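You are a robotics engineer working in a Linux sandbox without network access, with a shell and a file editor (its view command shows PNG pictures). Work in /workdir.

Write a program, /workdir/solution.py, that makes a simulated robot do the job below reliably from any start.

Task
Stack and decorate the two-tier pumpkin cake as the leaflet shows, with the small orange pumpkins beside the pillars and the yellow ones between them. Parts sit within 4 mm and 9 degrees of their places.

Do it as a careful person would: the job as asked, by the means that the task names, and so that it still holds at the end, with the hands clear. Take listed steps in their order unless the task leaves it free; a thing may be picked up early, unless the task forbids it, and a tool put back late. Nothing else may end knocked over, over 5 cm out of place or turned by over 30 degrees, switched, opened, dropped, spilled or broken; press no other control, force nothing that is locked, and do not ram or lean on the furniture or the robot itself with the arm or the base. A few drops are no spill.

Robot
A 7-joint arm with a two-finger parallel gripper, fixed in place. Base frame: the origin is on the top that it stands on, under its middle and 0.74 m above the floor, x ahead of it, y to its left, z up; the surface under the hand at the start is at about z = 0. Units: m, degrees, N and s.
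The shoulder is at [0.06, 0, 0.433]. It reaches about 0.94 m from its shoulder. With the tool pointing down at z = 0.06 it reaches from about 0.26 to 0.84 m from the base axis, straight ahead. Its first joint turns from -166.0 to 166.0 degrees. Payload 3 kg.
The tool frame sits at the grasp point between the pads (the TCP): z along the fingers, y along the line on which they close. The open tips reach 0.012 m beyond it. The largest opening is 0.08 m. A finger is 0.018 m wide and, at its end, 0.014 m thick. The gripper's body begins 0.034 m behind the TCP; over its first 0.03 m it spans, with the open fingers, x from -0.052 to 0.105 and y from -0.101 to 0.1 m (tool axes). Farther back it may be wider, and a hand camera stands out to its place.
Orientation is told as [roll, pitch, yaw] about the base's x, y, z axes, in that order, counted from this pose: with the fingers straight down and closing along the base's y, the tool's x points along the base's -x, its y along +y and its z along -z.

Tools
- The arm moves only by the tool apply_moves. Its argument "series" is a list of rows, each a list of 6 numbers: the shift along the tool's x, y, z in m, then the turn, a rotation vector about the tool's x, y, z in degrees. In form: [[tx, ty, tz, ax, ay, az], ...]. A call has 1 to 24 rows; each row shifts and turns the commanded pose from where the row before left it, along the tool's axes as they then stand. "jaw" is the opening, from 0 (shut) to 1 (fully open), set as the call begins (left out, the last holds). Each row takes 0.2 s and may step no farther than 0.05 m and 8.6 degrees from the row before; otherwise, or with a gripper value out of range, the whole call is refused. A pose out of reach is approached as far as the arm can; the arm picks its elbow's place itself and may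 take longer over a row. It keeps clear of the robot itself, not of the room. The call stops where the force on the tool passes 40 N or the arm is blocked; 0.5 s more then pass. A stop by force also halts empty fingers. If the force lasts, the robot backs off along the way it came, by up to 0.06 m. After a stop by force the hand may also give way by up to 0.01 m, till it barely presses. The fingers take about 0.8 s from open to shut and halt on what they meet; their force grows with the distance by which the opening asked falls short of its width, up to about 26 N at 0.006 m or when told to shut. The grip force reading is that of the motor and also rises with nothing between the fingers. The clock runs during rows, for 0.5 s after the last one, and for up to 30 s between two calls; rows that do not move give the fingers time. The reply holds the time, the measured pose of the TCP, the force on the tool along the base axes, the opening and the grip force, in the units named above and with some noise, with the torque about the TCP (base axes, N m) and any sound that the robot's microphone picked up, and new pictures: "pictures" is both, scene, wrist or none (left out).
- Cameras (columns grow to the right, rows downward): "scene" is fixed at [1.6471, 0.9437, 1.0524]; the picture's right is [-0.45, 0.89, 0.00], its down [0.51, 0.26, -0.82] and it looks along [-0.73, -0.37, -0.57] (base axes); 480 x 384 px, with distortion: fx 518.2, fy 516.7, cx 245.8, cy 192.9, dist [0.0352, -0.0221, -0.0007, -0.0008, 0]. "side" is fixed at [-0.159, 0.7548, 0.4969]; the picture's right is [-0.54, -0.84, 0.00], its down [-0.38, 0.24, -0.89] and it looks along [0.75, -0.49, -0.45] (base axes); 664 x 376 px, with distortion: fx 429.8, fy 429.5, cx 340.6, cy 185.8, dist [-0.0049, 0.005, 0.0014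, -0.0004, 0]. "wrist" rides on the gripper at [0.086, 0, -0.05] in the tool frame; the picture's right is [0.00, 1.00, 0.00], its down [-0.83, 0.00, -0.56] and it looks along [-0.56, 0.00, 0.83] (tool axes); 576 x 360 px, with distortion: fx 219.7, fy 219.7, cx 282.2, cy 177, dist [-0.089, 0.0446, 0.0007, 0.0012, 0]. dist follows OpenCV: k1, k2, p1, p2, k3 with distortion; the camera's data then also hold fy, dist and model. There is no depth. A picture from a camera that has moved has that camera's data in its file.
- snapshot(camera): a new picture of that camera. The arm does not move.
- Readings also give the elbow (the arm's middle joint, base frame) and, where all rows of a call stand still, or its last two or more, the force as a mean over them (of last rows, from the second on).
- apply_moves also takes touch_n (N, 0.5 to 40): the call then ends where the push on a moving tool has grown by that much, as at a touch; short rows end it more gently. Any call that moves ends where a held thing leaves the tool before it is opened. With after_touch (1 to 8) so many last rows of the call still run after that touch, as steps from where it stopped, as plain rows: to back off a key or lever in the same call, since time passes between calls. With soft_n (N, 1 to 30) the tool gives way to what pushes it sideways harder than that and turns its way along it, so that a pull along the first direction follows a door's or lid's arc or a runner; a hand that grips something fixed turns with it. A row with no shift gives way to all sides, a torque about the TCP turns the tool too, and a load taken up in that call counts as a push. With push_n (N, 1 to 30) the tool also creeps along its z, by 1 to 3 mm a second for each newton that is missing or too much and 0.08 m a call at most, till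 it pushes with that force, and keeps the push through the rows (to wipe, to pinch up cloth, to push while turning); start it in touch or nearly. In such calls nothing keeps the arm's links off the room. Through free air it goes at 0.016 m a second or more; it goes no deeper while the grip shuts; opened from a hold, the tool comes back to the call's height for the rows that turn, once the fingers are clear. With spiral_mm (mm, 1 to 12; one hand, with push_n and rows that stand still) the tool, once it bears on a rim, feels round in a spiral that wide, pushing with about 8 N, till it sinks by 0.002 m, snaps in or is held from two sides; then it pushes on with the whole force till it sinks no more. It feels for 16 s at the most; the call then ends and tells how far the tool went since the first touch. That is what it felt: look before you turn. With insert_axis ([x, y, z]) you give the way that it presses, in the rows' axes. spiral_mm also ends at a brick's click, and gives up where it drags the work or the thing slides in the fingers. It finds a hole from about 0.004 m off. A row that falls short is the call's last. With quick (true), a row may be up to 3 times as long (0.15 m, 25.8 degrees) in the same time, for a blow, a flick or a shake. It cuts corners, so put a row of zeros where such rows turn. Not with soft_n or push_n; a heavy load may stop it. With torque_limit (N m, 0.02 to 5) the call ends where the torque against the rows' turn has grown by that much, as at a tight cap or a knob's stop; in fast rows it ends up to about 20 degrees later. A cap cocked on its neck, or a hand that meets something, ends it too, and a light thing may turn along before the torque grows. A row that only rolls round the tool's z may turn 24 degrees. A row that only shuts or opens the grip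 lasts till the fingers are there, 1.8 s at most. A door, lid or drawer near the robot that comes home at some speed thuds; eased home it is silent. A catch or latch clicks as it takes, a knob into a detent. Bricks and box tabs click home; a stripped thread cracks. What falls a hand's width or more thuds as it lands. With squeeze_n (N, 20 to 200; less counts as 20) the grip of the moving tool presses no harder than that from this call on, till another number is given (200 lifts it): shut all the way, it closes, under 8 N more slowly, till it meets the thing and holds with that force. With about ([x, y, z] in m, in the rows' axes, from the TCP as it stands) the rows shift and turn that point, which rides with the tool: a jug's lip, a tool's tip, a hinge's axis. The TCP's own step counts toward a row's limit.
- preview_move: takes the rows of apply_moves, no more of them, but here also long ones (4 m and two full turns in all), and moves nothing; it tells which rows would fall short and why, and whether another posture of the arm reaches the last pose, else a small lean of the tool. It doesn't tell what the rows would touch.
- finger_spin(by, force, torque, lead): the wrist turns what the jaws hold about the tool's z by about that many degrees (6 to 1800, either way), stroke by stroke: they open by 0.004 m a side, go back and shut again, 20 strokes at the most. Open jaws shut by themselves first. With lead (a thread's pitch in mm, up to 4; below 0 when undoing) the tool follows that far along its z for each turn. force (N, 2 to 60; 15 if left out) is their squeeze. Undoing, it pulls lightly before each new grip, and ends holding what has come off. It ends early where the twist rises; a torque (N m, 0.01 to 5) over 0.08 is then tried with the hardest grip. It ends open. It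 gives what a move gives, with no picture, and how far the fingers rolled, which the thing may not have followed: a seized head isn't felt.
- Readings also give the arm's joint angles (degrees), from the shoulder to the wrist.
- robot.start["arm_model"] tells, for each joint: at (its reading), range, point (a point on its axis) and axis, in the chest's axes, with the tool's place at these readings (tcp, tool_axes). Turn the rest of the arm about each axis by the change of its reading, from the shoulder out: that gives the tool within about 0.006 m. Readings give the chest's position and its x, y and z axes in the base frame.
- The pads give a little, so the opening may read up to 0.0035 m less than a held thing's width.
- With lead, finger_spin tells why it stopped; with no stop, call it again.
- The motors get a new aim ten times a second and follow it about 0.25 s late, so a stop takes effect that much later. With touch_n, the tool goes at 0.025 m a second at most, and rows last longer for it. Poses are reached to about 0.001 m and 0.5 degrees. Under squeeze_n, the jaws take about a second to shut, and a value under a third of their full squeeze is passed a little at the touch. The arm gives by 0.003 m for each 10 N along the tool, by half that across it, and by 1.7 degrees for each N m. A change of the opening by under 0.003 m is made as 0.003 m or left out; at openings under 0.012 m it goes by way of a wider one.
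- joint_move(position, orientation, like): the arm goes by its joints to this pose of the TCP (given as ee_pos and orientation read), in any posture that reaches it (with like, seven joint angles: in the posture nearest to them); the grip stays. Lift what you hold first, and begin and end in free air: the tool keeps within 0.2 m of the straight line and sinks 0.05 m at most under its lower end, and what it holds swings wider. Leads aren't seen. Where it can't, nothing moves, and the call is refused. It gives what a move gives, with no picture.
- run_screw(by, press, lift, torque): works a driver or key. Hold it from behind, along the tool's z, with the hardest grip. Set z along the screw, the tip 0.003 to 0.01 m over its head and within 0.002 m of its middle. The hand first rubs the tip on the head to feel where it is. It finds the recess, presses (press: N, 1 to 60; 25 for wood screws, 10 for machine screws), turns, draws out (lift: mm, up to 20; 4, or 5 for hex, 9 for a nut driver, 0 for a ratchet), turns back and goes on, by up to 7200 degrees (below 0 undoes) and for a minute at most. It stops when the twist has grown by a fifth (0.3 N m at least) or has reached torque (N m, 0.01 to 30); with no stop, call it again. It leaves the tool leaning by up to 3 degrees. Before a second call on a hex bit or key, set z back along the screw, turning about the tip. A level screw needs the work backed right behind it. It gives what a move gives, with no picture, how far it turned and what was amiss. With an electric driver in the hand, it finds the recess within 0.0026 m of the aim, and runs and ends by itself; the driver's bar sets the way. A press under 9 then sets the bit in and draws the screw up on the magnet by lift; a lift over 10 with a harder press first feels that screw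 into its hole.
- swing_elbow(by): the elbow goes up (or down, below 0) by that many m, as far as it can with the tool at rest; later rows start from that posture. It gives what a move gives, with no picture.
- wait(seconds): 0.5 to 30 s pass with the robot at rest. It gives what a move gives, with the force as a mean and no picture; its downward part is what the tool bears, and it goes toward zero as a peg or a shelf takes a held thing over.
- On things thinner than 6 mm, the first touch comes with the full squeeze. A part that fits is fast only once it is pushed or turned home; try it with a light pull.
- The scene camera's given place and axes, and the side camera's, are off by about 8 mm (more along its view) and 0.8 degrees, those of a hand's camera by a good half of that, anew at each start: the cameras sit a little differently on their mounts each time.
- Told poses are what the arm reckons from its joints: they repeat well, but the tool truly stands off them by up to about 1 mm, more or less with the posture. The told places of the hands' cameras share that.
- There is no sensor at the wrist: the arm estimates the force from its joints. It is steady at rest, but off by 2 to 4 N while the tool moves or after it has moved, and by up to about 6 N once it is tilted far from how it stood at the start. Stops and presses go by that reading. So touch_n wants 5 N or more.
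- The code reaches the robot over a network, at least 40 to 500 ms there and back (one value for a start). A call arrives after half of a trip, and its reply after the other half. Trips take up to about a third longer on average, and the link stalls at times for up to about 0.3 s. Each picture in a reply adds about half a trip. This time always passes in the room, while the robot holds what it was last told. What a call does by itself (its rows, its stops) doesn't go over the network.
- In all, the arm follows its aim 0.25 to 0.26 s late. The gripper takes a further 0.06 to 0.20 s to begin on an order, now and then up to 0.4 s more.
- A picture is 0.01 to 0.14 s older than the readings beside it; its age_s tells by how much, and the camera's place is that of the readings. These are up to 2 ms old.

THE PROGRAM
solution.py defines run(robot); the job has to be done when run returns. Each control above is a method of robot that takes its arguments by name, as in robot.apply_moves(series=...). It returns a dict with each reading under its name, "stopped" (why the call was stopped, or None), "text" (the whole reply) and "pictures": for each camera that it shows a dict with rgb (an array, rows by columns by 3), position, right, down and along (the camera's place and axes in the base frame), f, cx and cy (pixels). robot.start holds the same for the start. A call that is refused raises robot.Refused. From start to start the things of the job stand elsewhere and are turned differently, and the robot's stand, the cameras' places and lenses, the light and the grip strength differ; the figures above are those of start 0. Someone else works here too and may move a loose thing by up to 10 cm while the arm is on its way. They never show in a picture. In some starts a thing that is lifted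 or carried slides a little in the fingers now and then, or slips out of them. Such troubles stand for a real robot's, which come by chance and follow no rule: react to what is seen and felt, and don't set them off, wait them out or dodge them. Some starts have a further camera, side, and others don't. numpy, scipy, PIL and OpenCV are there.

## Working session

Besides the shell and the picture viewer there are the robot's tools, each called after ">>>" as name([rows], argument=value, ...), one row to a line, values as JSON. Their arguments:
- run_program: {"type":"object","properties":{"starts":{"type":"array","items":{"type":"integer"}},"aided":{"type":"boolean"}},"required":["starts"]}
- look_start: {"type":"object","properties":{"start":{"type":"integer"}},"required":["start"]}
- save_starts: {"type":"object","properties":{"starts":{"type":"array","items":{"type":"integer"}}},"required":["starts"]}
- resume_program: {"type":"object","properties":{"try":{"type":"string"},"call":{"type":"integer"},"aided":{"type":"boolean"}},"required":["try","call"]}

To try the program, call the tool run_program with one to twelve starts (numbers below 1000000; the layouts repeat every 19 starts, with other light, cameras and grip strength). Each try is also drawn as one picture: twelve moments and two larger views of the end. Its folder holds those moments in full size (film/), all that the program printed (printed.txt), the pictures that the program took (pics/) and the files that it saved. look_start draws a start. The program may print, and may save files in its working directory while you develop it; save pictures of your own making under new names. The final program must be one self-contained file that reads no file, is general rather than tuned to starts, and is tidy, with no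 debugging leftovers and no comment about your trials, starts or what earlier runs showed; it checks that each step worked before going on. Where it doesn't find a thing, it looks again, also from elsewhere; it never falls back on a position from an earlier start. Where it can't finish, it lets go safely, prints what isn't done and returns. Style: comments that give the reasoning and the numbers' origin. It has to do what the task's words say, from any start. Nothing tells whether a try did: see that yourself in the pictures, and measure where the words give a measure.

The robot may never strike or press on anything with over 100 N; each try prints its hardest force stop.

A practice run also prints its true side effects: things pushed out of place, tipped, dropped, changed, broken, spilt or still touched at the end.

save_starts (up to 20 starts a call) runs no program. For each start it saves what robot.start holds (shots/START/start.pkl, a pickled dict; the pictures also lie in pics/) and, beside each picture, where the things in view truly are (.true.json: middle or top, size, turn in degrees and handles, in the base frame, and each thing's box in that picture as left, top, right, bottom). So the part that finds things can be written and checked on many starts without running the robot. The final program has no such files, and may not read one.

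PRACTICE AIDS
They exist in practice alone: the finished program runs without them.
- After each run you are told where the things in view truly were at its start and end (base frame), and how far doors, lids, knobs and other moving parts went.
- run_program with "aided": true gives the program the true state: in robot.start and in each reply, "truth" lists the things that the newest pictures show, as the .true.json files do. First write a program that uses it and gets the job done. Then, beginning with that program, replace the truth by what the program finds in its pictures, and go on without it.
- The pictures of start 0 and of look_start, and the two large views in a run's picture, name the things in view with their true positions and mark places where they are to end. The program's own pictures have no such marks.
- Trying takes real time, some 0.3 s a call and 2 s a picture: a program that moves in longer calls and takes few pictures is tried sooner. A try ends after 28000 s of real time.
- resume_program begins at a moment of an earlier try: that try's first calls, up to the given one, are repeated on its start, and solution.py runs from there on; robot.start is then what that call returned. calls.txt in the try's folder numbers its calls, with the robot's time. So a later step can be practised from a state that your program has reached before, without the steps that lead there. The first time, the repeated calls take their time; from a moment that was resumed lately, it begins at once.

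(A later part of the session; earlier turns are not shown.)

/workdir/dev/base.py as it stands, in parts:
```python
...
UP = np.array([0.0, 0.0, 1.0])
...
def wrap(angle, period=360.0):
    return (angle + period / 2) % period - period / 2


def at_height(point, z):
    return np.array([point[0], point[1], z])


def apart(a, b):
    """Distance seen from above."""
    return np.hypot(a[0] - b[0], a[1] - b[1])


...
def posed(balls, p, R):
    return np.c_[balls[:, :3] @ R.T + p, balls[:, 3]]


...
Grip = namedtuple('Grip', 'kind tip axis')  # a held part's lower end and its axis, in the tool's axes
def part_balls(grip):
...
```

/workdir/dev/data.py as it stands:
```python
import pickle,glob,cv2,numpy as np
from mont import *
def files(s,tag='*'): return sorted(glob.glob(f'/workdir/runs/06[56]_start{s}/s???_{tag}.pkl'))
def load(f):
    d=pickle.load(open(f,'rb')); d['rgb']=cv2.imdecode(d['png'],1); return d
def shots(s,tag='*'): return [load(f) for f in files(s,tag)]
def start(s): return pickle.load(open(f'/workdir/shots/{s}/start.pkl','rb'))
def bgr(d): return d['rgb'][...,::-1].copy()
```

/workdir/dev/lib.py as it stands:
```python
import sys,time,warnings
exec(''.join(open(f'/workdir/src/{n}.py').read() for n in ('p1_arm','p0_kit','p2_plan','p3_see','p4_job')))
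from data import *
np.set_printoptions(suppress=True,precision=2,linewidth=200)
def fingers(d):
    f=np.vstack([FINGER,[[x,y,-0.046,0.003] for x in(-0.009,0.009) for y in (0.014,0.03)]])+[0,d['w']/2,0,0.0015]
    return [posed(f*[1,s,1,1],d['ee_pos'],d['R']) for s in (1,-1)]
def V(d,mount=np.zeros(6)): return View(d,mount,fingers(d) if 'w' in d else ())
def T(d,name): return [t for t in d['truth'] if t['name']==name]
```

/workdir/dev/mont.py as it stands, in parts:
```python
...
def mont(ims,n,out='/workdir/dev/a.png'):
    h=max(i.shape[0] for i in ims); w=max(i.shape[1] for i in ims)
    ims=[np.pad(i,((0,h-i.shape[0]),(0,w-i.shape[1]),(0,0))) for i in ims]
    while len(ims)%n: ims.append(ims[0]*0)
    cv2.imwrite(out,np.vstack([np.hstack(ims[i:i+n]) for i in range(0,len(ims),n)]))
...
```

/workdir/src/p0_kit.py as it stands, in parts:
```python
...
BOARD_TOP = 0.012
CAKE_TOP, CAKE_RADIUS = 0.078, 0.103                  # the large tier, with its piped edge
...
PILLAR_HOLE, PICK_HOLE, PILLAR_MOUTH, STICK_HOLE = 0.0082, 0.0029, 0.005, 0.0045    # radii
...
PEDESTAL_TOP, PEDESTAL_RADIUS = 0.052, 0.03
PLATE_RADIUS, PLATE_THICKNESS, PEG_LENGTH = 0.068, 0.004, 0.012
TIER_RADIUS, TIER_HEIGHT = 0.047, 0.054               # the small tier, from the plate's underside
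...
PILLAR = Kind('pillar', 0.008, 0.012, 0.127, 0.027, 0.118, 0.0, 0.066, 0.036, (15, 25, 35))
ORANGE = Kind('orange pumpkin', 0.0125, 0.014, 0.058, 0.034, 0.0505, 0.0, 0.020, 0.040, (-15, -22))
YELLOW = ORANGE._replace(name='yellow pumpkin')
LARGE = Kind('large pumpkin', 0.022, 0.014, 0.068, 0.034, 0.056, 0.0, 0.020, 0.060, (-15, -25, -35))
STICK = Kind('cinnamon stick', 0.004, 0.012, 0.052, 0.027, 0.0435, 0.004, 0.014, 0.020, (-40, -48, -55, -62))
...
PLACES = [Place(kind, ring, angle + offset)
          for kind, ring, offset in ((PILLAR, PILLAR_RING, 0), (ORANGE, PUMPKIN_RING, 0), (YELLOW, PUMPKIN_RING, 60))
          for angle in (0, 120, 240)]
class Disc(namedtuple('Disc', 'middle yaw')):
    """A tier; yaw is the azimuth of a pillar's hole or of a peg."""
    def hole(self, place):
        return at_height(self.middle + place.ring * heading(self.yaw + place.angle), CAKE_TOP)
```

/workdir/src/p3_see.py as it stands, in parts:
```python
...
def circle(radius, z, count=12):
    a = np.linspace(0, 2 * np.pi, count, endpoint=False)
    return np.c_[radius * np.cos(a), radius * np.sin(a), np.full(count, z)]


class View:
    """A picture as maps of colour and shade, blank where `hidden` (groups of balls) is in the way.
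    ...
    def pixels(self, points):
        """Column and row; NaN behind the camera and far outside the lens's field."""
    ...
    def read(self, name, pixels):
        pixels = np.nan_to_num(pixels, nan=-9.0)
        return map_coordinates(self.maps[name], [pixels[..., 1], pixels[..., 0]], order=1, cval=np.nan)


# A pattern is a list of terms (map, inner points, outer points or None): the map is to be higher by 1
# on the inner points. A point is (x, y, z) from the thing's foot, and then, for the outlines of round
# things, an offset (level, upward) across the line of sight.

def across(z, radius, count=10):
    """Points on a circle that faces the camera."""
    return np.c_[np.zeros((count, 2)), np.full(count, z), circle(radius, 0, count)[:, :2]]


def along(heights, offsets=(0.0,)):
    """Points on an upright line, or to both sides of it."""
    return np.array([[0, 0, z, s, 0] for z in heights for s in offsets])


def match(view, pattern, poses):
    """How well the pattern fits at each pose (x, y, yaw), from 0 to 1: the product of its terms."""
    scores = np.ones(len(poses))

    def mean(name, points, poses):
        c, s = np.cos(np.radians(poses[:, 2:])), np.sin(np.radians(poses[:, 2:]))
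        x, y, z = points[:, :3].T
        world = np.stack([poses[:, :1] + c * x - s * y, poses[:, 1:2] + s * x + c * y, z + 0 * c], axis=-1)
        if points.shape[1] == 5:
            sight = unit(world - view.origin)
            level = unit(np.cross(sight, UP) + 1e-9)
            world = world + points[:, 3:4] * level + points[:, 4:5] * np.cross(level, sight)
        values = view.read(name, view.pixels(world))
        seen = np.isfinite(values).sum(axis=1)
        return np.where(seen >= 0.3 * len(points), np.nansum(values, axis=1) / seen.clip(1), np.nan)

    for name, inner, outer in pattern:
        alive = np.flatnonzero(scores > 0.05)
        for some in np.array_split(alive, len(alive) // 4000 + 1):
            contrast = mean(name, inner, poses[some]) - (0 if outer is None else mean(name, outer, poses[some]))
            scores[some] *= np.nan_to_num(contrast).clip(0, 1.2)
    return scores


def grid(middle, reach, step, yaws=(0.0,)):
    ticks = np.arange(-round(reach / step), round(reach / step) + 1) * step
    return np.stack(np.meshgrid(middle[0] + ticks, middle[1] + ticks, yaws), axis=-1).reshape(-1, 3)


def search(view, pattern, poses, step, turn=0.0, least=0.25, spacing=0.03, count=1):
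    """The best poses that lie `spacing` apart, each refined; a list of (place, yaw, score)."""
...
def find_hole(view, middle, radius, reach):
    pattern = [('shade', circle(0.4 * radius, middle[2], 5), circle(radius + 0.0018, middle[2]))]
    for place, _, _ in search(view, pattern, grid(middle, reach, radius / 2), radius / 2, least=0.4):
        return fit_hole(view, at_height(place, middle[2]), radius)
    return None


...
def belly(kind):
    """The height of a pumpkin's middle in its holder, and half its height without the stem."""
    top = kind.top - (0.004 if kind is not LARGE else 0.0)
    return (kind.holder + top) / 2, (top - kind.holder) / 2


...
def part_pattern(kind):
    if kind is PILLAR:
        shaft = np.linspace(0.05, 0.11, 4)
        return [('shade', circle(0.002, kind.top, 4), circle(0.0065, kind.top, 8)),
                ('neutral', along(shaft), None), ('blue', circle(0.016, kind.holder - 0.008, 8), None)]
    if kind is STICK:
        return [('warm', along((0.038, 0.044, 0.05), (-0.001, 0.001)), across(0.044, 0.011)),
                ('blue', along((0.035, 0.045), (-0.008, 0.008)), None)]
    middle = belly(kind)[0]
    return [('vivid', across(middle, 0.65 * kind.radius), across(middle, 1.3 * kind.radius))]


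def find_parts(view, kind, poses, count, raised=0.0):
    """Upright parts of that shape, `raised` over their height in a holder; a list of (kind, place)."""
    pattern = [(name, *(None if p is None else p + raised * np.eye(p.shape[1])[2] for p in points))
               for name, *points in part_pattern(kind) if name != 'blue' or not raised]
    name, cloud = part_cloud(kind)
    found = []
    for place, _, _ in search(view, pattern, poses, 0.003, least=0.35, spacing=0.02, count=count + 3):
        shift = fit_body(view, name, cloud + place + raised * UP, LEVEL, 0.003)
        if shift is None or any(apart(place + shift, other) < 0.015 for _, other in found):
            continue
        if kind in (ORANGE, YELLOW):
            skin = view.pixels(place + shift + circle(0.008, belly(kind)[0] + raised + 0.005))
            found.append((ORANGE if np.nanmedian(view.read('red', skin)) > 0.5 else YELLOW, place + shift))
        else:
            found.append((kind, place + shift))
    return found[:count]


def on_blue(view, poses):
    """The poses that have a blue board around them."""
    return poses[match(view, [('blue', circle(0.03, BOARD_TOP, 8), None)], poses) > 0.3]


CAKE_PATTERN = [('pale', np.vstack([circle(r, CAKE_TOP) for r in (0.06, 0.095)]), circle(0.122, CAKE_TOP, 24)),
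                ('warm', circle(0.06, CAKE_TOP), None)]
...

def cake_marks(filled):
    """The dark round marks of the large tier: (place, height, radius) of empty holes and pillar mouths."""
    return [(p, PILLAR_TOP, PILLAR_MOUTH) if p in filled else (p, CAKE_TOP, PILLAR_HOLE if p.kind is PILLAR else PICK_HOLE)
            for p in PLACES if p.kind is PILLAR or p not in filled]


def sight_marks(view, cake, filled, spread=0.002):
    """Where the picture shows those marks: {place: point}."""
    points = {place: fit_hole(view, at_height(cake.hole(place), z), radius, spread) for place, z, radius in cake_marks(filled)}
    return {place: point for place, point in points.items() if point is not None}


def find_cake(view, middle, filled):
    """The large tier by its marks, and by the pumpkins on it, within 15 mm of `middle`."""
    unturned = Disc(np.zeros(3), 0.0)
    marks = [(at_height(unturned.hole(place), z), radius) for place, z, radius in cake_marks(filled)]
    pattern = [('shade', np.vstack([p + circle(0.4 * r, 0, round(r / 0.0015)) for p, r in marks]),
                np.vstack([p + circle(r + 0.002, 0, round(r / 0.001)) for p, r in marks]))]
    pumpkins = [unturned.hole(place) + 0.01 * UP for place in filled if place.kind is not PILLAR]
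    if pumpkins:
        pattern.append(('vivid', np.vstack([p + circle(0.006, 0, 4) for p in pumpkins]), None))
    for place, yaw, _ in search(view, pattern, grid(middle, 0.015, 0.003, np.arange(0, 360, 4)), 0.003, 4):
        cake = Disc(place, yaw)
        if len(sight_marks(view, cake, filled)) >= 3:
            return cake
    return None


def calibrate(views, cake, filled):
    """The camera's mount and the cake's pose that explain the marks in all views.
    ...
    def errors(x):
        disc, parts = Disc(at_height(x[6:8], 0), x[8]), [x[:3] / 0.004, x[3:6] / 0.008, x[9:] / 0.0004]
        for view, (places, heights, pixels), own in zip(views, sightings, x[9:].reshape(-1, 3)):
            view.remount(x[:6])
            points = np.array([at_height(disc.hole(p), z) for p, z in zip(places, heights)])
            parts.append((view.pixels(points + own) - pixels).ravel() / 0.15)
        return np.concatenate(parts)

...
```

```bash
cd /workdir; python3 - <<'E'
p='/workdir/src/p3_see.py'; s=open(p).read()
def sub(a,b):
    global s
    assert s.count(a)==1,a
    s=s.replace(a,b)
sub("""# A pattern is a list of terms (map, inner points, outer points or None): the map is to be higher by 1
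# on the inner points. A point is (x, y, z) from the thing's foot, and then, for the outlines of round
# things, an offset (level, upward) across the line of sight.
""","""# A pattern is a list of terms: the map is to be higher by `enough` on the inner points than on the
# outer ones. A point is (x, y, z) from the thing's foot, and then, for the outlines of round things,
# an offset (level, upward) across the line of sight.
Term = namedtuple('Term', 'map inner outer enough', defaults=(None, 1.0))

""")
sub("""    for name, inner, outer in pattern:
""","""    for name, inner, outer, enough in pattern:
""")
sub("np.nan_to_num(contrast).clip(0, 1.2)","np.tanh(1.5 * np.nan_to_num(contrast).clip(0) / enough) / np.tanh(1.5)")
sub("""    pattern = [('shade', circle(0.4 * radius""","""    pattern = [Term('shade', circle(0.4 * radius""")
sub("""        return [('shade', circle(0.002, kind.top, 4), circle(0.0065, kind.top, 8)),
                ('neutral', along(shaft), None), ('blue', circle(0.016, kind.holder - 0.008, 8), None)]""",
"""        return [Term('shade', circle(0.002, kind.top, 4), circle(0.0065, kind.top, 8)),
                Term('neutral', along(shaft), along(shaft, (-0.012, 0.012))),
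                Term('blue', circle(0.016, kind.holder - 0.008, 8), None, 0.6)]""")
sub("""        return [('warm', along((0.038, 0.044, 0.05), (-0.001, 0.001)), across(0.044, 0.011)),
                ('blue', along((0.035, 0.045), (-0.008, 0.008)), None)]""","""        return [Term('warm', along((0.038, 0.044, 0.05), (-0.001, 0.001)), across(0.044, 0.011)),
                Term('blue', along((0.035, 0.045), (-0.008, 0.008)))]""")
sub("return [('vivid', across(middle","return [Term('vivid', across(middle")
sub("""def find_parts(view, kind, poses, count, raised=0.0):
    \"\"\"Upright parts of that shape, `raised` over their height in a holder; a list of (kind, place).\"\"\"
    pattern = [(name, *(None if p is None else p + raised * np.eye(p.shape[1])[2] for p in points))
               for name, *points in part_pattern(kind) if name != 'blue' or not raised]
""","""def find_parts(view, kind, poses, count):
    \"\"\"Parts of that shape in their holders; a list of (kind, place).\"\"\"
""")
sub("search(view, pattern, poses, 0.003, least=0.35","search(view, part_pattern(kind), poses, 0.003, least=0.35")
sub("cloud + place + raised * UP","cloud + place")
sub("belly(kind)[0] + raised + 0.005","belly(kind)[0] + 0.005")
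sub("[('blue', circle(0.03, BOARD_TOP, 8), None)]","[Term('blue', circle(0.03, BOARD_TOP, 8))]")
i=s.index('CAKE_PATTERN ='); j=s.index('def cake_marks')
s=s[:i]+"""CAKE_PATTERN = [Term('pale', np.vstack([circle(r, CAKE_TOP) for r in (0.06, 0.095)]), circle(0.122, CAKE_TOP, 24)),
                Term('vivid', circle(0.115, 0.004, 24), None, 0.3)]     # the gold board shows on the near side
TIER_PATTERN = [Term('pale', circle(0.03, PEDESTAL_TOP + TIER_HEIGHT, 8)),
                Term('pale', circle(0.061, PEDESTAL_TOP + PLATE_THICKNESS, 16), circle(0.08, PEDESTAL_TOP, 16), 0.7),
                Term('blue', circle(0.09, 0.03, 16), None, 0.6)]


"""+s[j:]
sub("""    pattern = [('shade', np.vstack([p + circle(0.4 * r, 0, round(r / 0.0015)) for p, r in marks]),
                np.vstack""","""    pattern = [Term('shade', np.vstack([p + circle(0.4 * r, 0, round(r / 0.0015)) for p, r in marks]),
                    np.vstack""")
sub("pattern.append(('vivid', np.vstack([p + circle(0.006, 0, 4) for p in pumpkins]), None))","pattern.append(Term('vivid', np.vstack([p + circle(0.006, 0, 4) for p in pumpkins])))")
open(p,'w').write(s)
E
cd dev; cat > t.py <<'E'
from lib import *
out=[]
for s in range(19):
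    st=start(s); v=V(st['pictures']['scene'])
    r=search(v,CAKE_PATTERN,grid([0.3,0],0.75,0.02),0.02,least=0.02,spacing=0.1,count=2); r2=search(v,TIER_PATTERN,grid([0.3,0],0.75,0.015),0.015,least=0.02,spacing=0.1,count=2)
    print(s,r[0][0][:2],[round(float(q),2) for p,_,q in r],r2[0][0][:2],[round(float(q),2) for p,_,q in r2],end=' | ')
    if s>12: print(); continue
    d=shots(s,'high')[0]; v=V(d); C=np.array(T(d,'large cake tier')[0]['centre'])
    r=search(v,CAKE_PATTERN,grid(C,0.4,0.015),0.015,least=0.02,spacing=0.1,count=2); r2=search(v,TIER_PATTERN,grid(C,0.5,0.015),0.015,least=0.02,spacing=0.1,count=2)
    c=find_cake(v,r[0][0],set())
    print((r[0][0]-C)[:2]*1e3,[round(float(q),2) for p,_,q in r],[round(float(q),2) for p,_,q in r2],c and ((c.middle-C)[:2]*1e3,round(wrap(c.yaw,120),1)))
E
python3 t.py
```

```text
0 [0.44 0.22] [1.09, 0.33] [0.74 0.17] [1.06, 0.33] | [-3.12  8.12] [0.99, 0.47] [0.3, 0.27] (array([-0.83,  5.03]), np.float64(30.0))
1 [ 0.5  -0.18] [1.09, 0.3] [ 0.7  -0.42] [1.03, 0.41] | [5.31 0.31] [0.93, 0.23] [1.05, 0.32] (array([4.56, 0.02]), np.float64(-15.0))
2 [0.46 0.25] [1.09, 0.37] [0.72 0.24] [1.02, 0.42] | [0.   3.75] [0.89, 0.22] [0.4, 0.29] (array([0.04, 6.19]), np.float64(29.9))
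3 [0.47 0.27] [1.03, 0.33] [0.74 0.24] [1.07, 0.47] | [-6.67 -2.5 ] [0.8, 0.14] [0.21, 0.18] (array([-0.99, -0.1 ]), np.float64(30.3))
4 [0.46 0.26] [1.01, 0.16] [0.76 0.25] [1.04, 0.26] | [ 0.   -3.75] [0.82, 0.15] [0.4, 0.23] (array([ 2.03, -1.28]), np.float64(30.4))
5 [0.45 0.26] [1.09, 0.21] [0.77 0.21] [1.07, 0.41] | [-11.25 -15.  ] [0.84, 0.13] [0.28, 0.25] (array([-5.69, -7.51]), np.float64(30.5))
6 [0.48 0.25] [1.1, 0.27] [0.76 0.22] [1.16, 0.24] | [-6.25  5.31] [1.07, 0.21] [1.05, 0.45] (array([-6.95,  5.01]), np.float64(30.1))
7 [0.49 0.23] [1.1, 0.18] [0.79 0.21] [1.0, 0.41] | [-1.25  4.37] [0.83, 0.26] [0.32, 0.24] (array([0.24, 5.31]), np.float64(30.6))
8 [0.48 0.26] [1.1, 0.34] [0.74 0.23] [1.07, 0.29] | [-3.75  9.38] [0.8, 0.19] [0.23, 0.19] (array([-0.14,  6.38]), np.float64(30.5))
9 [ 0.44 -0.16] [1.07, 0.38] [ 0.63 -0.39] [1.02, 0.34] | [ 9.38 12.81] [0.85, 0.34] [1.01, 0.43] (array([ 6.18, 11.76]), np.float64(-14.6))
10 [0.46 0.24] [1.09, 0.33] [0.74 0.21] [1.1, 0.41] | [-3.75 -3.75] [0.88, 0.17] [0.49, 0.33] (array([-0.45, -1.28]), np.float64(30.8))
11 [0.46 0.25] [1.06, 0.2] [0.77 0.24] [1.17, 0.32] | [-3.75 -3.75] [0.84, 0.19] [0.3, 0.25] (array([-2.15, -1.61]), np.float64(30.2))
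12 [0.48 0.2 ] [1.0, 0.26] [0.78 0.17] [1.01, 0.42] | [-11.25  11.25] [0.96, 0.13] [0.39, 0.3] (array([-5.37,  6.86]), np.float64(29.7))
13 [0.48 0.26] [1.01, 0.37] [0.72 0.24] [1.01, 0.74] | 
14 [0.47 0.26] [1.09, 0.23] [0.83 0.24] [1.11, 0.23] | 
15 [0.47 0.2 ] [1.1, 0.2] [0.8  0.17] [1.13, 0.35] | 
16 [0.46 0.24] [1.1, 0.3] [0.76 0.23] [1.11, 0.33] | 
17 [0.46 0.21] [1.1, 0.38] [0.81 0.19] [1.09, 0.36] | 
18 [0.46 0.25] [1.1, 0.43] [0.75 0.23] [1.09, 0.39] | 
```

```bash
cd /workdir/dev; cat > t.py <<'E'
from lib import *
M={}
for s in range(13):
    t0=time.time(); S=shots(s,'calib'); C=np.array(T(S[0],'large cake tier')[0]['centre']); vs=[V(d) for d in S]
    cs=[find_cake(v,C,set()) for v in vs]
    cs=[c._replace(yaw=cs[0].yaw+wrap(c.yaw-cs[0].yaw,120)) for c in cs]
    n=[len(sight_marks(v,c,set())) for v,c in zip(vs,cs)]
    m,c,rms=calibrate(vs,cs,set()); M[s]=m
    print(s,n,m*1e3,(c.middle-C)[:2]*1e3,round(wrap(c.yaw,120),2),round(rms,2),round(time.time()-t0,1))
pickle.dump(M,open('mounts.pkl','wb'))
E
python3 t.py
```

```text
0 [8, 8, 8, 8] [-3.79  0.82 -7.95 -4.05  4.52  0.53] [-0.62  0.14] 30.09 0.37 1.8
1 [8, 8, 8, 8] [-1.82  0.74 -5.77 -2.27 -2.64  0.74] [0.37 0.11] -14.98 0.35 1.6
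2 [8, 8, 8, 8] [-3.46  0.96 -1.85 -8.28  1.62  0.17] [0.65 0.49] 29.87 0.32 1.8
3 [8, 8, 8, 8] [-0.65 -1.85  5.48 -3.51  3.51  1.46] [-0.3   1.25] 30.09 0.4 1.7
4 [8, 8, 8, 8] [-2.15 -0.49 -9.63  6.84  3.96  5.9 ] [ 0.35 -0.38] 30.1 0.41 1.9
5 [8, 8, 8, 8] [ 3.67 -3.77 -0.35 -1.06 10.8   8.01] [-1.09 -0.19] 29.95 0.38 1.7
6 [8, 8, 8, 8] [-1.58  4.56  5.14 -4.3  -2.27  0.53] [0.63 0.63] 29.91 0.34 1.8
7 [8, 8, 8, 8] [ -1.99  -0.6   -2.75 -11.53  -2.03   9.83] [-0.29 -0.25] 29.91 0.47 1.2
8 [8, 8, 6, 7] [ -1.86   2.36 -10.88  -4.24   0.13   3.97] [ 0.99 -0.49] 30.21 2.02 0.8
9 [8, 8, 8, 8] [  1.04   6.94  -2.01 -10.27   8.78   8.1 ] [ 0.12 -0.01] -14.93 0.39 0.8
10 [8, 8, 8, 8] [ 1.18  2.96  2.08  7.97  2.19 12.01] [ 0.36 -0.31] 29.97 0.37 1.1
11 [8, 8, 8, 8] [ 2.19  1.05 -0.33  2.62 -0.09  3.62] [ 0.11 -1.25] 30.01 0.36 2.2
12 [8, 8, 8, 8] [-1.47  4.18 -0.85 -6.43  6.03 -5.39] [ 0.04 -0.07] 29.89 0.39 2.1
```

```bash
cd /workdir/dev; cat > t.py <<'E'
from lib import *
s=8; S=shots(s,'calib'); C=np.array(T(S[0],'large cake tier')[0]['centre']); vs=[V(d) for d in S]
for v in vs:
    c=find_cake(v,C,set()); print((c.middle-C)[:2]*1e3,c.yaw,[np.round((p-c.hole(k))[:2]*1e3,1).tolist() for k,p in sight_marks(v,c,set()).items()])
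E
python3 t.py
```

```text
[-1.36  5.07] 270.443661971831 [[0.1, 1.5], [-2.2, -2.5], [2.4, -2.6], [-0.1, 3.7], [-4.1, -3.5], [2.6, -2.2], [-4.3, 1.3], [4.3, 1.1]]
[ 0.17 -5.88] 30.462566844919795 [[-2.5, -1.0], [2.2, -1.3], [-0.3, 3.1], [-4.5, -2.3], [4.3, -2.3], [-0.5, 5.3], [3.9, 2.7], [-4.5, 2.7]]
[-5.83 -1.34] 150.49707602339177 [[3.9, -1.4], [1.4, 2.7], [-1.3, -1.6], [1.4, 5.0], [-3.2, -3.1], [-3.1, 2.2]]
[-2.91  0.13] 150.55405405405406 [[1.3, -2.1], [-0.6, 1.0], [-2.2, -2.2], [2.8, -2.7], [-0.7, 2.6], [2.6, 0.9], [-3.9, 0.7]]
```

```bash
cd /workdir; cat > dev/ed.py <<'E'
class Ed:
    def __init__(s,n): s.p=f'/workdir/src/{n}.py'; s.s=open(s.p).read()
    def __call__(s,a,b):
        assert s.s.count(a)==1,(s.s.count(a),a)
        s.s=s.s.replace(a,b); open(s.p,'w').write(s.s)
    def between(s,a,b,new):
        i=s.s.index(a); j=s.s.index(b,i) if b else len(s.s); s.s=s.s[:i]+new+s.s[j:]; open(s.p,'w').write(s.s)
E
cd dev; python3 - <<'E'
from ed import *
e=Ed('p3_see')
e.between('def sight_marks','def find_cake','''def sight_marks(view, cake, filled, reach=0.004):
    """Where the picture shows those marks: {place: point}."""
    points = {place: find_hole(view, at_height(cake.hole(place), z), radius, reach) for place, z, radius in cake_marks(filled)}
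    return {place: point for place, point in points.items() if point is not None}


''')
e("if len(sight_marks(view, cake, filled)) >= 3:","if len(sight_marks(view, cake, filled, 0.006)) >= 3:")
e.between('def calibrate','    def errors(x)','''def calibrate(views, cakes, filled):
    """The camera's mount and the cake's pose that explain the marks in all views, and the misfit.

    `cakes`: the cake as each view shows it. The mount is told to about 5 mm and 0.5 degrees, each
    pose is off by about 0.4 mm on its own, and a mark is found to 0.15 pixels.
    """
    sightings = []
    for view, cake in zip(views, cakes):
        marks = sight_marks(view, cake._replace(yaw=cakes[0].yaw + wrap(cake.yaw - cakes[0].yaw, 120)), filled, 0.007)
        sightings.append((list(marks), [p[2] for p in marks.values()], view.pixels(list(marks.values()))))

''')
e("x[:3] / 0.004","x[:3] / 0.005")
e("cake[0].middle[:2], cake[0].yaw,","cakes[0].middle[:2], cakes[0].yaw,")
E
cat > t.py <<'E'
from lib import *
M={}
for s in range(13):
    S=shots(s,'calib'); C=np.array(T(S[0],'large cake tier')[0]['centre']); vs=[V(d) for d in S]
    m,c,rms=calibrate(vs,[find_cake(v,C,set()) for v in vs],set()); M[s]=m
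    if s==8 or rms>0.5: print(s,m*1e3,(c.middle-C)[:2]*1e3,round(wrap(c.yaw,120),2),round(rms,2))
pickle.dump(M,open('mounts.pkl','wb'))
NM={'pillar':'cake pillar','orange pumpkin':'small sugar pumpkin','yellow pumpkin':'small sugar pumpkin','large pumpkin':'large sugar pumpkin','cinnamon stick':'cinnamon stick'}
for s in range(13):
    out=[]; t0=time.time()
    for tag,kinds in (('deco',((ORANGE,6),(LARGE,1),(STICK,1),(PILLAR,3))),('board',((PILLAR,3),(STICK,1),(LARGE,1),(ORANGE,6)))):
        d=shots(s,tag)[0]; v=V(d,M[s]); mid=d['position']+d['along']*(0.04-d['position'][2])/d['along'][2]
        poses=on_blue(v,grid(mid,0.22,0.003))
        for kind,n in kinds:
            f=find_parts(v,kind,poses,n+2); tr=T(d,NM[kind.name])
            err=[min([apart(p,t['centre']) for t in tr]+[9]) for _,p in f]
            if f: out.append(''.join(k.name[0] for k,_ in f)+':'+'%.1f'%(max(err)*1e3))
        out.append('|')
    print(s,*out,round(time.time()-t0,1))
E
python3 t.py
```

```text
8 [ -1.87   2.3  -10.98  -4.45   0.03   5.25] [ 1.02 -0.57] 30.14 0.41
0 yoyoyoy:81.7 l:0.7 c:0.9 | pppp:27.9 | 1.0
1 yooyyo:1.2 l:1.7 cc:139.0 | ppp:17.7 | 1.0
2 yoyoyo:1.9 l:1.5 cc:99.8 | pppp:118.8 | 0.9
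3 oyoyyo:1.9 l:1.7 cc:113.0 p:455.8 | ppp:1.8 | 0.7
4 yoyoyo:0.5 l:1.0 cc:141.8 p:493.3 | ppp:0.8 | 0.5
5 yooyoy:1.9 l:1.6 cc:140.7 | ppp:0.7 | 0.5
6 yoyoyo:1.0 l:0.4 c:1.4 | ppp:1.1 | 0.5
7 ooyoyy:0.9 l:1.2 c:0.2 | ppp:0.8 | 1.2
8 oyoyoy:1.9 l:2.1 cc:159.4 | pppp:59.2 | 1.3
9 yooyyo:0.8 l:1.0 cc:191.2 | pp:0.8 | 1.3
10 yooyoy:0.9 l:1.1 c:1.1 p:571.9 | ppp:1.1 | 1.3
11 yoyoyo:0.7 l:0.2 c:0.9 | ppp:1.5 | 1.3
12 yoyoyo:1.0 l:0.8 c:0.5 | ppppp:21.3 | 1.3
```

```bash
cd /workdir/dev; cat >> lib.py <<'E'
M=pickle.load(open('/workdir/dev/mounts.pkl','rb'))
NM={'pillar':'cake pillar','orange pumpkin':'small sugar pumpkin','yellow pumpkin':'small sugar pumpkin','large pumpkin':'large sugar pumpkin','cinnamon stick':'cinnamon stick'}
KIND={k.name:k for k in (PILLAR,ORANGE,YELLOW,LARGE,STICK)}
def patch(d,v,P,r=30,k=3,text=''):
    u=v.pixels(P); im=up(cv2.getRectSubPix(bgr(d),(2*r,2*r),tuple(map(float,u))),k); cv2.drawMarker(im,(r*k,r*k),(0,255,0),0,8,1)
    cv2.putText(im,text,(2,12),0,0.45,(0,0,255),1); return im
E
cat > t.py <<'E'
from lib import *
ims=[]; good={}
for s in range(13):
    for tag,kinds in (('deco',((ORANGE,6),(STICK,1),(PILLAR,3))),('board',((PILLAR,3),))):
        d=shots(s,tag)[0]; v=V(d,M[s]); mid=d['position']+d['along']*(0.04-d['position'][2])/d['along'][2]
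        poses=on_blue(v,grid(mid,0.22,0.003))
        for kind,n in kinds:
            f=find_parts(v,kind,poses,n+2); tr=T(d,NM[kind.name])
            for _,p in f:
                e=min([apart(p,t['centre']) for t in tr]+[9]); sc=match(v,part_pattern(kind),np.array([[*p[:2],0]]))[0]
                if e>0.003: ims.append(patch(d,v,at_height(p,kind.top-0.005*(kind is not PILLAR)),text=f'{s} {kind.name[0]} {sc:.2f} {e*1e3:.0f}'))
                else: good.setdefault(kind.name,[]).append(round(sc,2))
            if tag=='board':
                for t in tr:
                    if min(apart(p,t['centre']) for _,p in f)>0.003: ims.append(patch(d,v,at_height(t['centre'],kind.top),text=f'{s} MISSED'))
print({k:sorted(v)[:5] for k,v in good.items()}); mont(ims,9)
E
python3 t.py
```

```text
{'orange pumpkin': [np.float64(1.0), np.float64(1.0), np.float64(1.0), np.float64(1.0), np.float64(1.0)], 'cinnamon stick': [np.float64(0.99), np.float64(0.99), np.float64(1.0), np.float64(1.0), np.float64(1.0)], 'pillar': [np.float64(0.93), np.float64(0.95), np.float64(0.98), np.float64(1.0), np.float64(1.01)]}
```

View /workdir/dev/a.png

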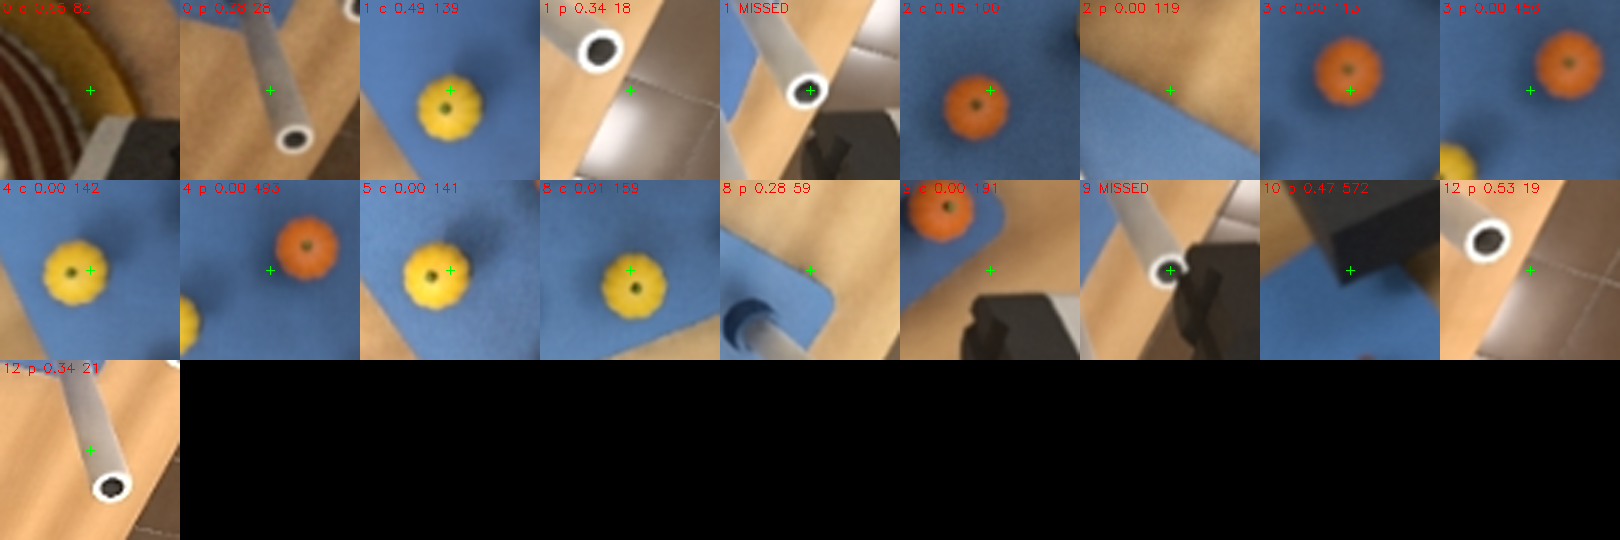

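```bash
cd /workdir/dev; python3 - <<'E'
from ed import *
e=Ed('p3_see')
e("least=0.35, spacing=0.02, count=count + 3","least=0.75, spacing=0.02, count=count + 2")
e("radius / 2, least=0.4)","radius / 2, least=0.55)")
E
cat > t.py <<'E'
from lib import *
st={}
def rec(n,d,p,q,s):
    if p is None: print('miss',n,s); return
    y=d['R'][:,1]; e=(p-q)*1e3; st.setdefault(n,[]).append((e@np.cross(y,UP),e@y,s))
for s in range(13):
    filled=set(); P=shots(s,'prepick'); Q=shots(s,'preset'); D=shots(s,'done')
    for d in P:
        k=KIND[d['kind']]; v=V(d,M[s]); f=find_parts(v,k,grid(d['spot'],0.012,0.003),1)
        t=min(T(d,NM[k.name]),key=lambda t:apart(t['centre'],d['spot']))
        if f and f[0][0] is not k: print('colour',s,k.name)
        rec('pick '+k.name,d,f[0][1] if f else None,at_height(t['centre'],0),s)
    for i,d in enumerate(Q):
        k=KIND[d['kind']]; g=Grip(k,d['tip'],d['axis']); v=View(d,M[s],fingers(d)+[posed(part_balls(g),d['ee_pos'],d['R'])]); h=d['hole']
        if i<9:
            C=T(d,'large cake tier')[0]; cake=Disc(at_height(C['centre'],0),wrap(C['yaw']-150)); pl=PLACES[i]
            m=sight_marks(v,cake,filled); 
            if pl in m: rec('hole '+k.name[:1],d,m[pl],cake.hole(pl),s)
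            o=[(p-cake.hole(q),1/(apart(p,h)+0.02)**2) for q,p in m.items() if q!=pl]
            if o: rec('rest '+k.name[:1],d,h+np.average([a for a,b in o],0,[b for a,b in o]),h,s)
            if o and pl in m: rec('rest-hole '+k.name[:1],d,h+np.average([a for a,b in o],0,[b for a,b in o]),m[pl],s)
            if pl not in m and i!=6: print('no hole',s,i)
            for q,p in m.items():
                if q in filled: rec('mouth',d,p,cake.hole(q),s)
            filled.add(pl)
        elif s not in(9,11): rec('hole '+k.name[:1],d,find_hole(v,h,PICK_HOLE if k is LARGE else STICK_HOLE,0.005),h,s)
for n,v in st.items(): v=np.array(v); print(n.ljust(22),len(v),'mean',v[:,:2].mean(0),'sd',v[:,:2].std(0),'max',np.abs(v[:,:2]).max(0))
E
python3 t.py
```

```text
miss hole l 1
miss hole c 1
pick pillar            39 mean [ 0.06 -0.03] sd [0.8  0.79] max [1.91 1.73]
pick orange pumpkin    39 mean [ 0.24 -0.09] sd [0.63 0.78] max [1.58 2.31]
pick yellow pumpkin    39 mean [0.3 0. ] sd [0.69 0.66] max [1.59 1.52]
pick large pumpkin     13 mean [ 0.32 -0.19] sd [0.72 0.61] max [1.46 1.3 ]
pick cinnamon stick    13 mean [ 0.38 -0.14] sd [0.59 0.57] max [1.22 1.21]
hole p                 39 mean [-0.2  -0.05] sd [0.63 0.58] max [1.61 1.36]
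rest p                 39 mean [-0.14 -0.03] sd [0.62 0.55] max [1.56 1.34]
rest-hole p            39 mean [0.06 0.02] sd [0.12 0.1 ] max [0.41 0.28]
mouth                  194 mean [0.14 0.19] sd [0.66 0.78] max [2.02 2.09]
hole o                 39 mean [ 0.17 -0.03] sd [0.59 0.62] max [1.37 1.28]
rest o                 39 mean [0.23 0.16] sd [0.58 0.69] max [1.49 1.5 ]
rest-hole o            39 mean [0.07 0.19] sd [0.32 0.35] max [0.89 1.18]
rest y                 28 mean [0.12 0.32] sd [0.55 0.72] max [1.52 1.78]
hole y                 26 mean [ 0.16 -0.07] sd [0.57 0.66] max [1.2  1.67]
rest-hole y            15 mean [-0.14  0.27] sd [0.3  0.29] max [0.66 0.92]
hole l                 10 mean [-0.38 -0.06] sd [0.68 0.72] max [1.33 1.32]
hole c                 10 mean [-0.54  0.  ] sd [0.57 0.8 ] max [1.65 1.62]
```

```bash
cd /workdir; ls; ls src dev; wc -l src/*.py dev/*.py; cat src/p1_arm.py
```

```text
dev
pics
runs
shots
solution.py
src
start0
dev:
a.png
all_scene.png
all_side.png
all_wrist.png
b.png
ba.py
base.py
body.py
c.png
data.py
e.py
e0.py
ed.py
flat.py
job_truth.py
lay.py
lib.py
lib0.py
mont.py
mounts.pkl
offl.py
ov.py
plan0.py
pr.sh
reach.py
rect.py
show.py
sq.py
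t.py
tier_t.py

src:
p0_kit.py
p1_arm.py
p2_plan.py
p3_see.py
p4_job.py
    39 src/p0_kit.py
   187 src/p1_arm.py
   175 src/p2_plan.py
   301 src/p3_see.py
   152 src/p4_job.py
    47 dev/ba.py
   548 dev/base.py
    24 dev/body.py
     8 dev/data.py
    12 dev/e.py
    24 dev/e0.py
     7 dev/ed.py
    28 dev/flat.py
   182 dev/job_truth.py
    13 dev/lay.py
    15 dev/lib.py
   149 dev/lib0.py
     8 dev/mont.py
    14 dev/offl.py
    12 dev/ov.py
    32 dev/plan0.py
    16 dev/reach.py
    24 dev/rect.py
    12 dev/show.py
    15 dev/sq.py
    27 dev/t.py
    32 dev/tier_t.py
  2103 total
"""Stacks and decorates the two-tier pumpkin cake, in the leaflet's order.

Lengths are in m, angles in degrees, forces in N; places are in the base frame, table at z = 0.
Sizes of the kit and of the hand are fixed; every place is found anew in the pictures.
"""
import itertools
from collections import namedtuple

import cv2
import numpy as np
from scipy.ndimage import gaussian_filter1d, map_coordinates
from scipy.optimize import least_squares
from scipy.spatial.transform import Rotation

UP = np.array([0.0, 0.0, 1.0])
FINGERS_DOWN = np.diag([-1.0, 1.0, -1.0])   # the tool's axes at orientation [0, 0, 0]
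FULL_OPENING = 0.08


class Trouble(Exception):
    """A step did not work; the caller looks again and retries, or gives up."""


# ---------------------------------------------------------------------------------- geometry

def heading(azimuth):
    return np.array([np.cos(np.radians(azimuth)), np.sin(np.radians(azimuth)), 0.0])


def azimuth_of(v):
    return np.degrees(np.arctan2(v[1], v[0]))


def wrap(angle, period=360.0):
    return (angle + period / 2) % period - period / 2


def at_height(point, z):
    return np.array([point[0], point[1], z])


def apart(a, b):
    """Distance seen from above."""
    return np.hypot(a[0] - b[0], a[1] - b[1])


def unit(v):
    return v / np.linalg.norm(v, axis=-1, keepdims=True)


def turned(axis, angle):
    return Rotation.from_euler(axis, angle, degrees=True).as_matrix()


def leaning(yaw, lean):
    """Tool axes with level jaws and the fingers tipped by `lean` from straight down toward `yaw`."""
    return turned('z', yaw) @ turned('y', -lean) @ FINGERS_DOWN


def sideways(azimuth, pitch):
    """Tool axes with one finger above the other, coming from `azimuth`, `pitch` below level."""
    out, s, c = heading(azimuth), np.sin(np.radians(pitch)), np.cos(np.radians(pitch))
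    y, z = c * UP - s * out, -c * out - s * UP
    return np.stack([np.cross(y, z), y, z], axis=1)


# --------------------------------------------------------------------------------------- arm

class Kinematics:
    """The arm as robot.start describes it; used to pick postures and to check their paths."""

    def __init__(self, start):
        model, axes = start['arm_model'], np.array(start['chest axes']).T
        origin = np.array(start['chest position'])
        self.q0 = np.array(model['at'])
        self.low, self.high = np.array(model['range']).T
        self.points = np.array(model['point']) @ axes.T + origin
        self.axes = unit(np.array(model['axis']) @ axes.T)
        self.tcp = axes @ model['tcp'] + origin
        self.tool = Rotation.from_matrix(axes @ np.array(model['tool_axes']).T).as_matrix()

    def forward(self, q):
        """The tool's place and axes, and each joint's point and axis."""
        turns = Rotation.from_rotvec(self.axes * np.radians(q - self.q0)[:, None]).as_matrix()
        R, shift = np.eye(3), np.zeros(3)
        points, axes = np.empty((7, 3)), np.empty((7, 3))
        for i in range(7):
            points[i], axes[i] = R @ self.points[i] + shift, R @ self.axes[i]
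            R = R @ turns[i]
            shift = points[i] - R @ self.points[i]
        return R @ self.tcp + shift, R @ self.tool, points, axes

    def inverse(self, p, R, seed):
        """Damped least squares; the spare joint keeps the elbow up and the joints off their ends."""
        q = np.array(seed, float)
        for i in range(60):
            place, tool, points, axes = self.forward(q)
            error = np.r_[p - place, 0.3 * Rotation.from_matrix(R @ tool.T).as_rotvec()]
            if i > 14 and np.linalg.norm(error) < 2e-4:
                return q
            jacobian = np.vstack([np.cross(axes, place - points).T, 0.3 * axes.T])
            inverse = jacobian.T @ np.linalg.inv(jacobian @ jacobian.T + 1e-4 * np.eye(6))
            wish = 0.5 * (np.exp((self.low - q) / 8) - np.exp((q - self.high) / 8))
            wish[2] -= 0.8 * np.radians(q[2])
            change = inverse @ error + (i < 14) * (wish - inverse @ (jacobian @ wish))
            change *= min(1.0, 0.3 / (np.abs(change).max() + 1e-9))
            q = np.clip(q + np.degrees(change), self.low + 1, self.high - 1)
        return None

    def seeds(self, p, R):
        """First guesses: the arm turned toward the point, the wrist straight or bent either way."""
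        toward = azimuth_of(p - self.points[0])
        if abs(R[2, 1]) > 0.7:
            return [np.array([toward + 15, 45, 0, 100, -70, 80, -125])]
        roll = (toward - azimuth_of(R[:, 1]) + 90 + 225) % 360 - 225
        return [np.array([toward, 20, 0, 125, 0, 45, roll])]

    def margin(self, q):
        return min((q - self.low).min(), (self.high - q).min())


class Arm:
    """The robot's calls, with poses in the base frame."""

    def __init__(self, robot):
        self.robot, self.reply = robot, robot.start
        self.aim = self.p, self.R       # the commanded pose, from which the rows count
        self.trim = np.zeros(3)         # what has to be added to an aim for the tool to get there

    p = property(lambda self: np.array(self.reply['ee_pos']))
    R = property(lambda self: turned('xyz', self.reply['orientation']) @ FINGERS_DOWN)
    q = property(lambda self: np.array(self.reply['joint angles']))
    force = property(lambda self: np.array(self.reply['contact_force']))
    width = property(lambda self: self.reply['grip_width'])
    squeeze = property(lambda self: self.reply['grip_force'])

    def _rows(self, p, R, step, turn):
        p0, R0 = self.aim
        spin = Rotation.from_matrix(R0.T @ R).as_rotvec()
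        count = max(1, int(np.ceil(max(np.linalg.norm(p - p0) / step,
                                       np.degrees(np.linalg.norm(spin)) / turn))))
        frames = [R0 @ Rotation.from_rotvec(spin * i / count).as_matrix() for i in range(count)]
        return [np.r_[frame.T @ (p - p0) / count, np.degrees(spin) / count].tolist() for frame in frames]

    def move(self, p, R, step=0.02, turn=6.0, rest=0, **options):
        """Goes straight to the pose, `step` per 0.2 s; returns why it was stopped, or None."""
        rows = self._rows(p + self.trim, R, step, turn) + [[0.0] * 6] * rest
        for first in range(0, len(rows), 24):
            self.reply = self.robot.apply_moves(series=rows[first:first + 24], **options)
            if self.reply['stopped']:
                self.aim, self.trim = (self.p, self.R), np.zeros(3)
                return self.reply['stopped']
        self.aim = p + self.trim, R
        return None

    def align(self, p, R, point=np.zeros(3)):
        """Goes to the pose and takes out what `point` (tool axes) is still off by, if over 0.4 mm."""
        stopped = self.move(p, R, step=0.006)
        for _ in range(2):
            error = p + R @ point - (self.p + self.R @ point)
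            if stopped or np.linalg.norm(error) < 0.0004:
                break
            self.trim = self.trim + np.clip(error, -0.005, 0.005)
            stopped = self.move(p, R)
        return stopped

    def swing(self, p, R, q):
        """Goes by the joints to the pose, in the posture nearest to q."""
        angles = Rotation.from_matrix(R @ FINGERS_DOWN).as_euler('xyz', degrees=True)
        self.reply = self.robot.joint_move(position=p.tolist(), orientation=angles.tolist(), like=q.tolist())
        self.aim = (self.p, self.R) if self.reply['stopped'] else (p, R)
        self.trim = np.zeros(3)
        return self.reply['stopped']

    def stay(self, rows=1, **options):
        self.reply = self.robot.apply_moves(series=[[0.0] * 6] * rows, **options)
        if self.reply['stopped']:
            self.aim, self.trim = (self.p, self.R), np.zeros(3)

    def jaws(self, opening):
        self.stay(3, jaw=float(np.clip(opening / FULL_OPENING, 0, 1)))

    def picture(self):
        """A still row first: a picture is up to 0.14 s older than the pose that comes with it."""
        self.stay(pictures='wrist')
        return self.reply['pictures']['wrist']
```

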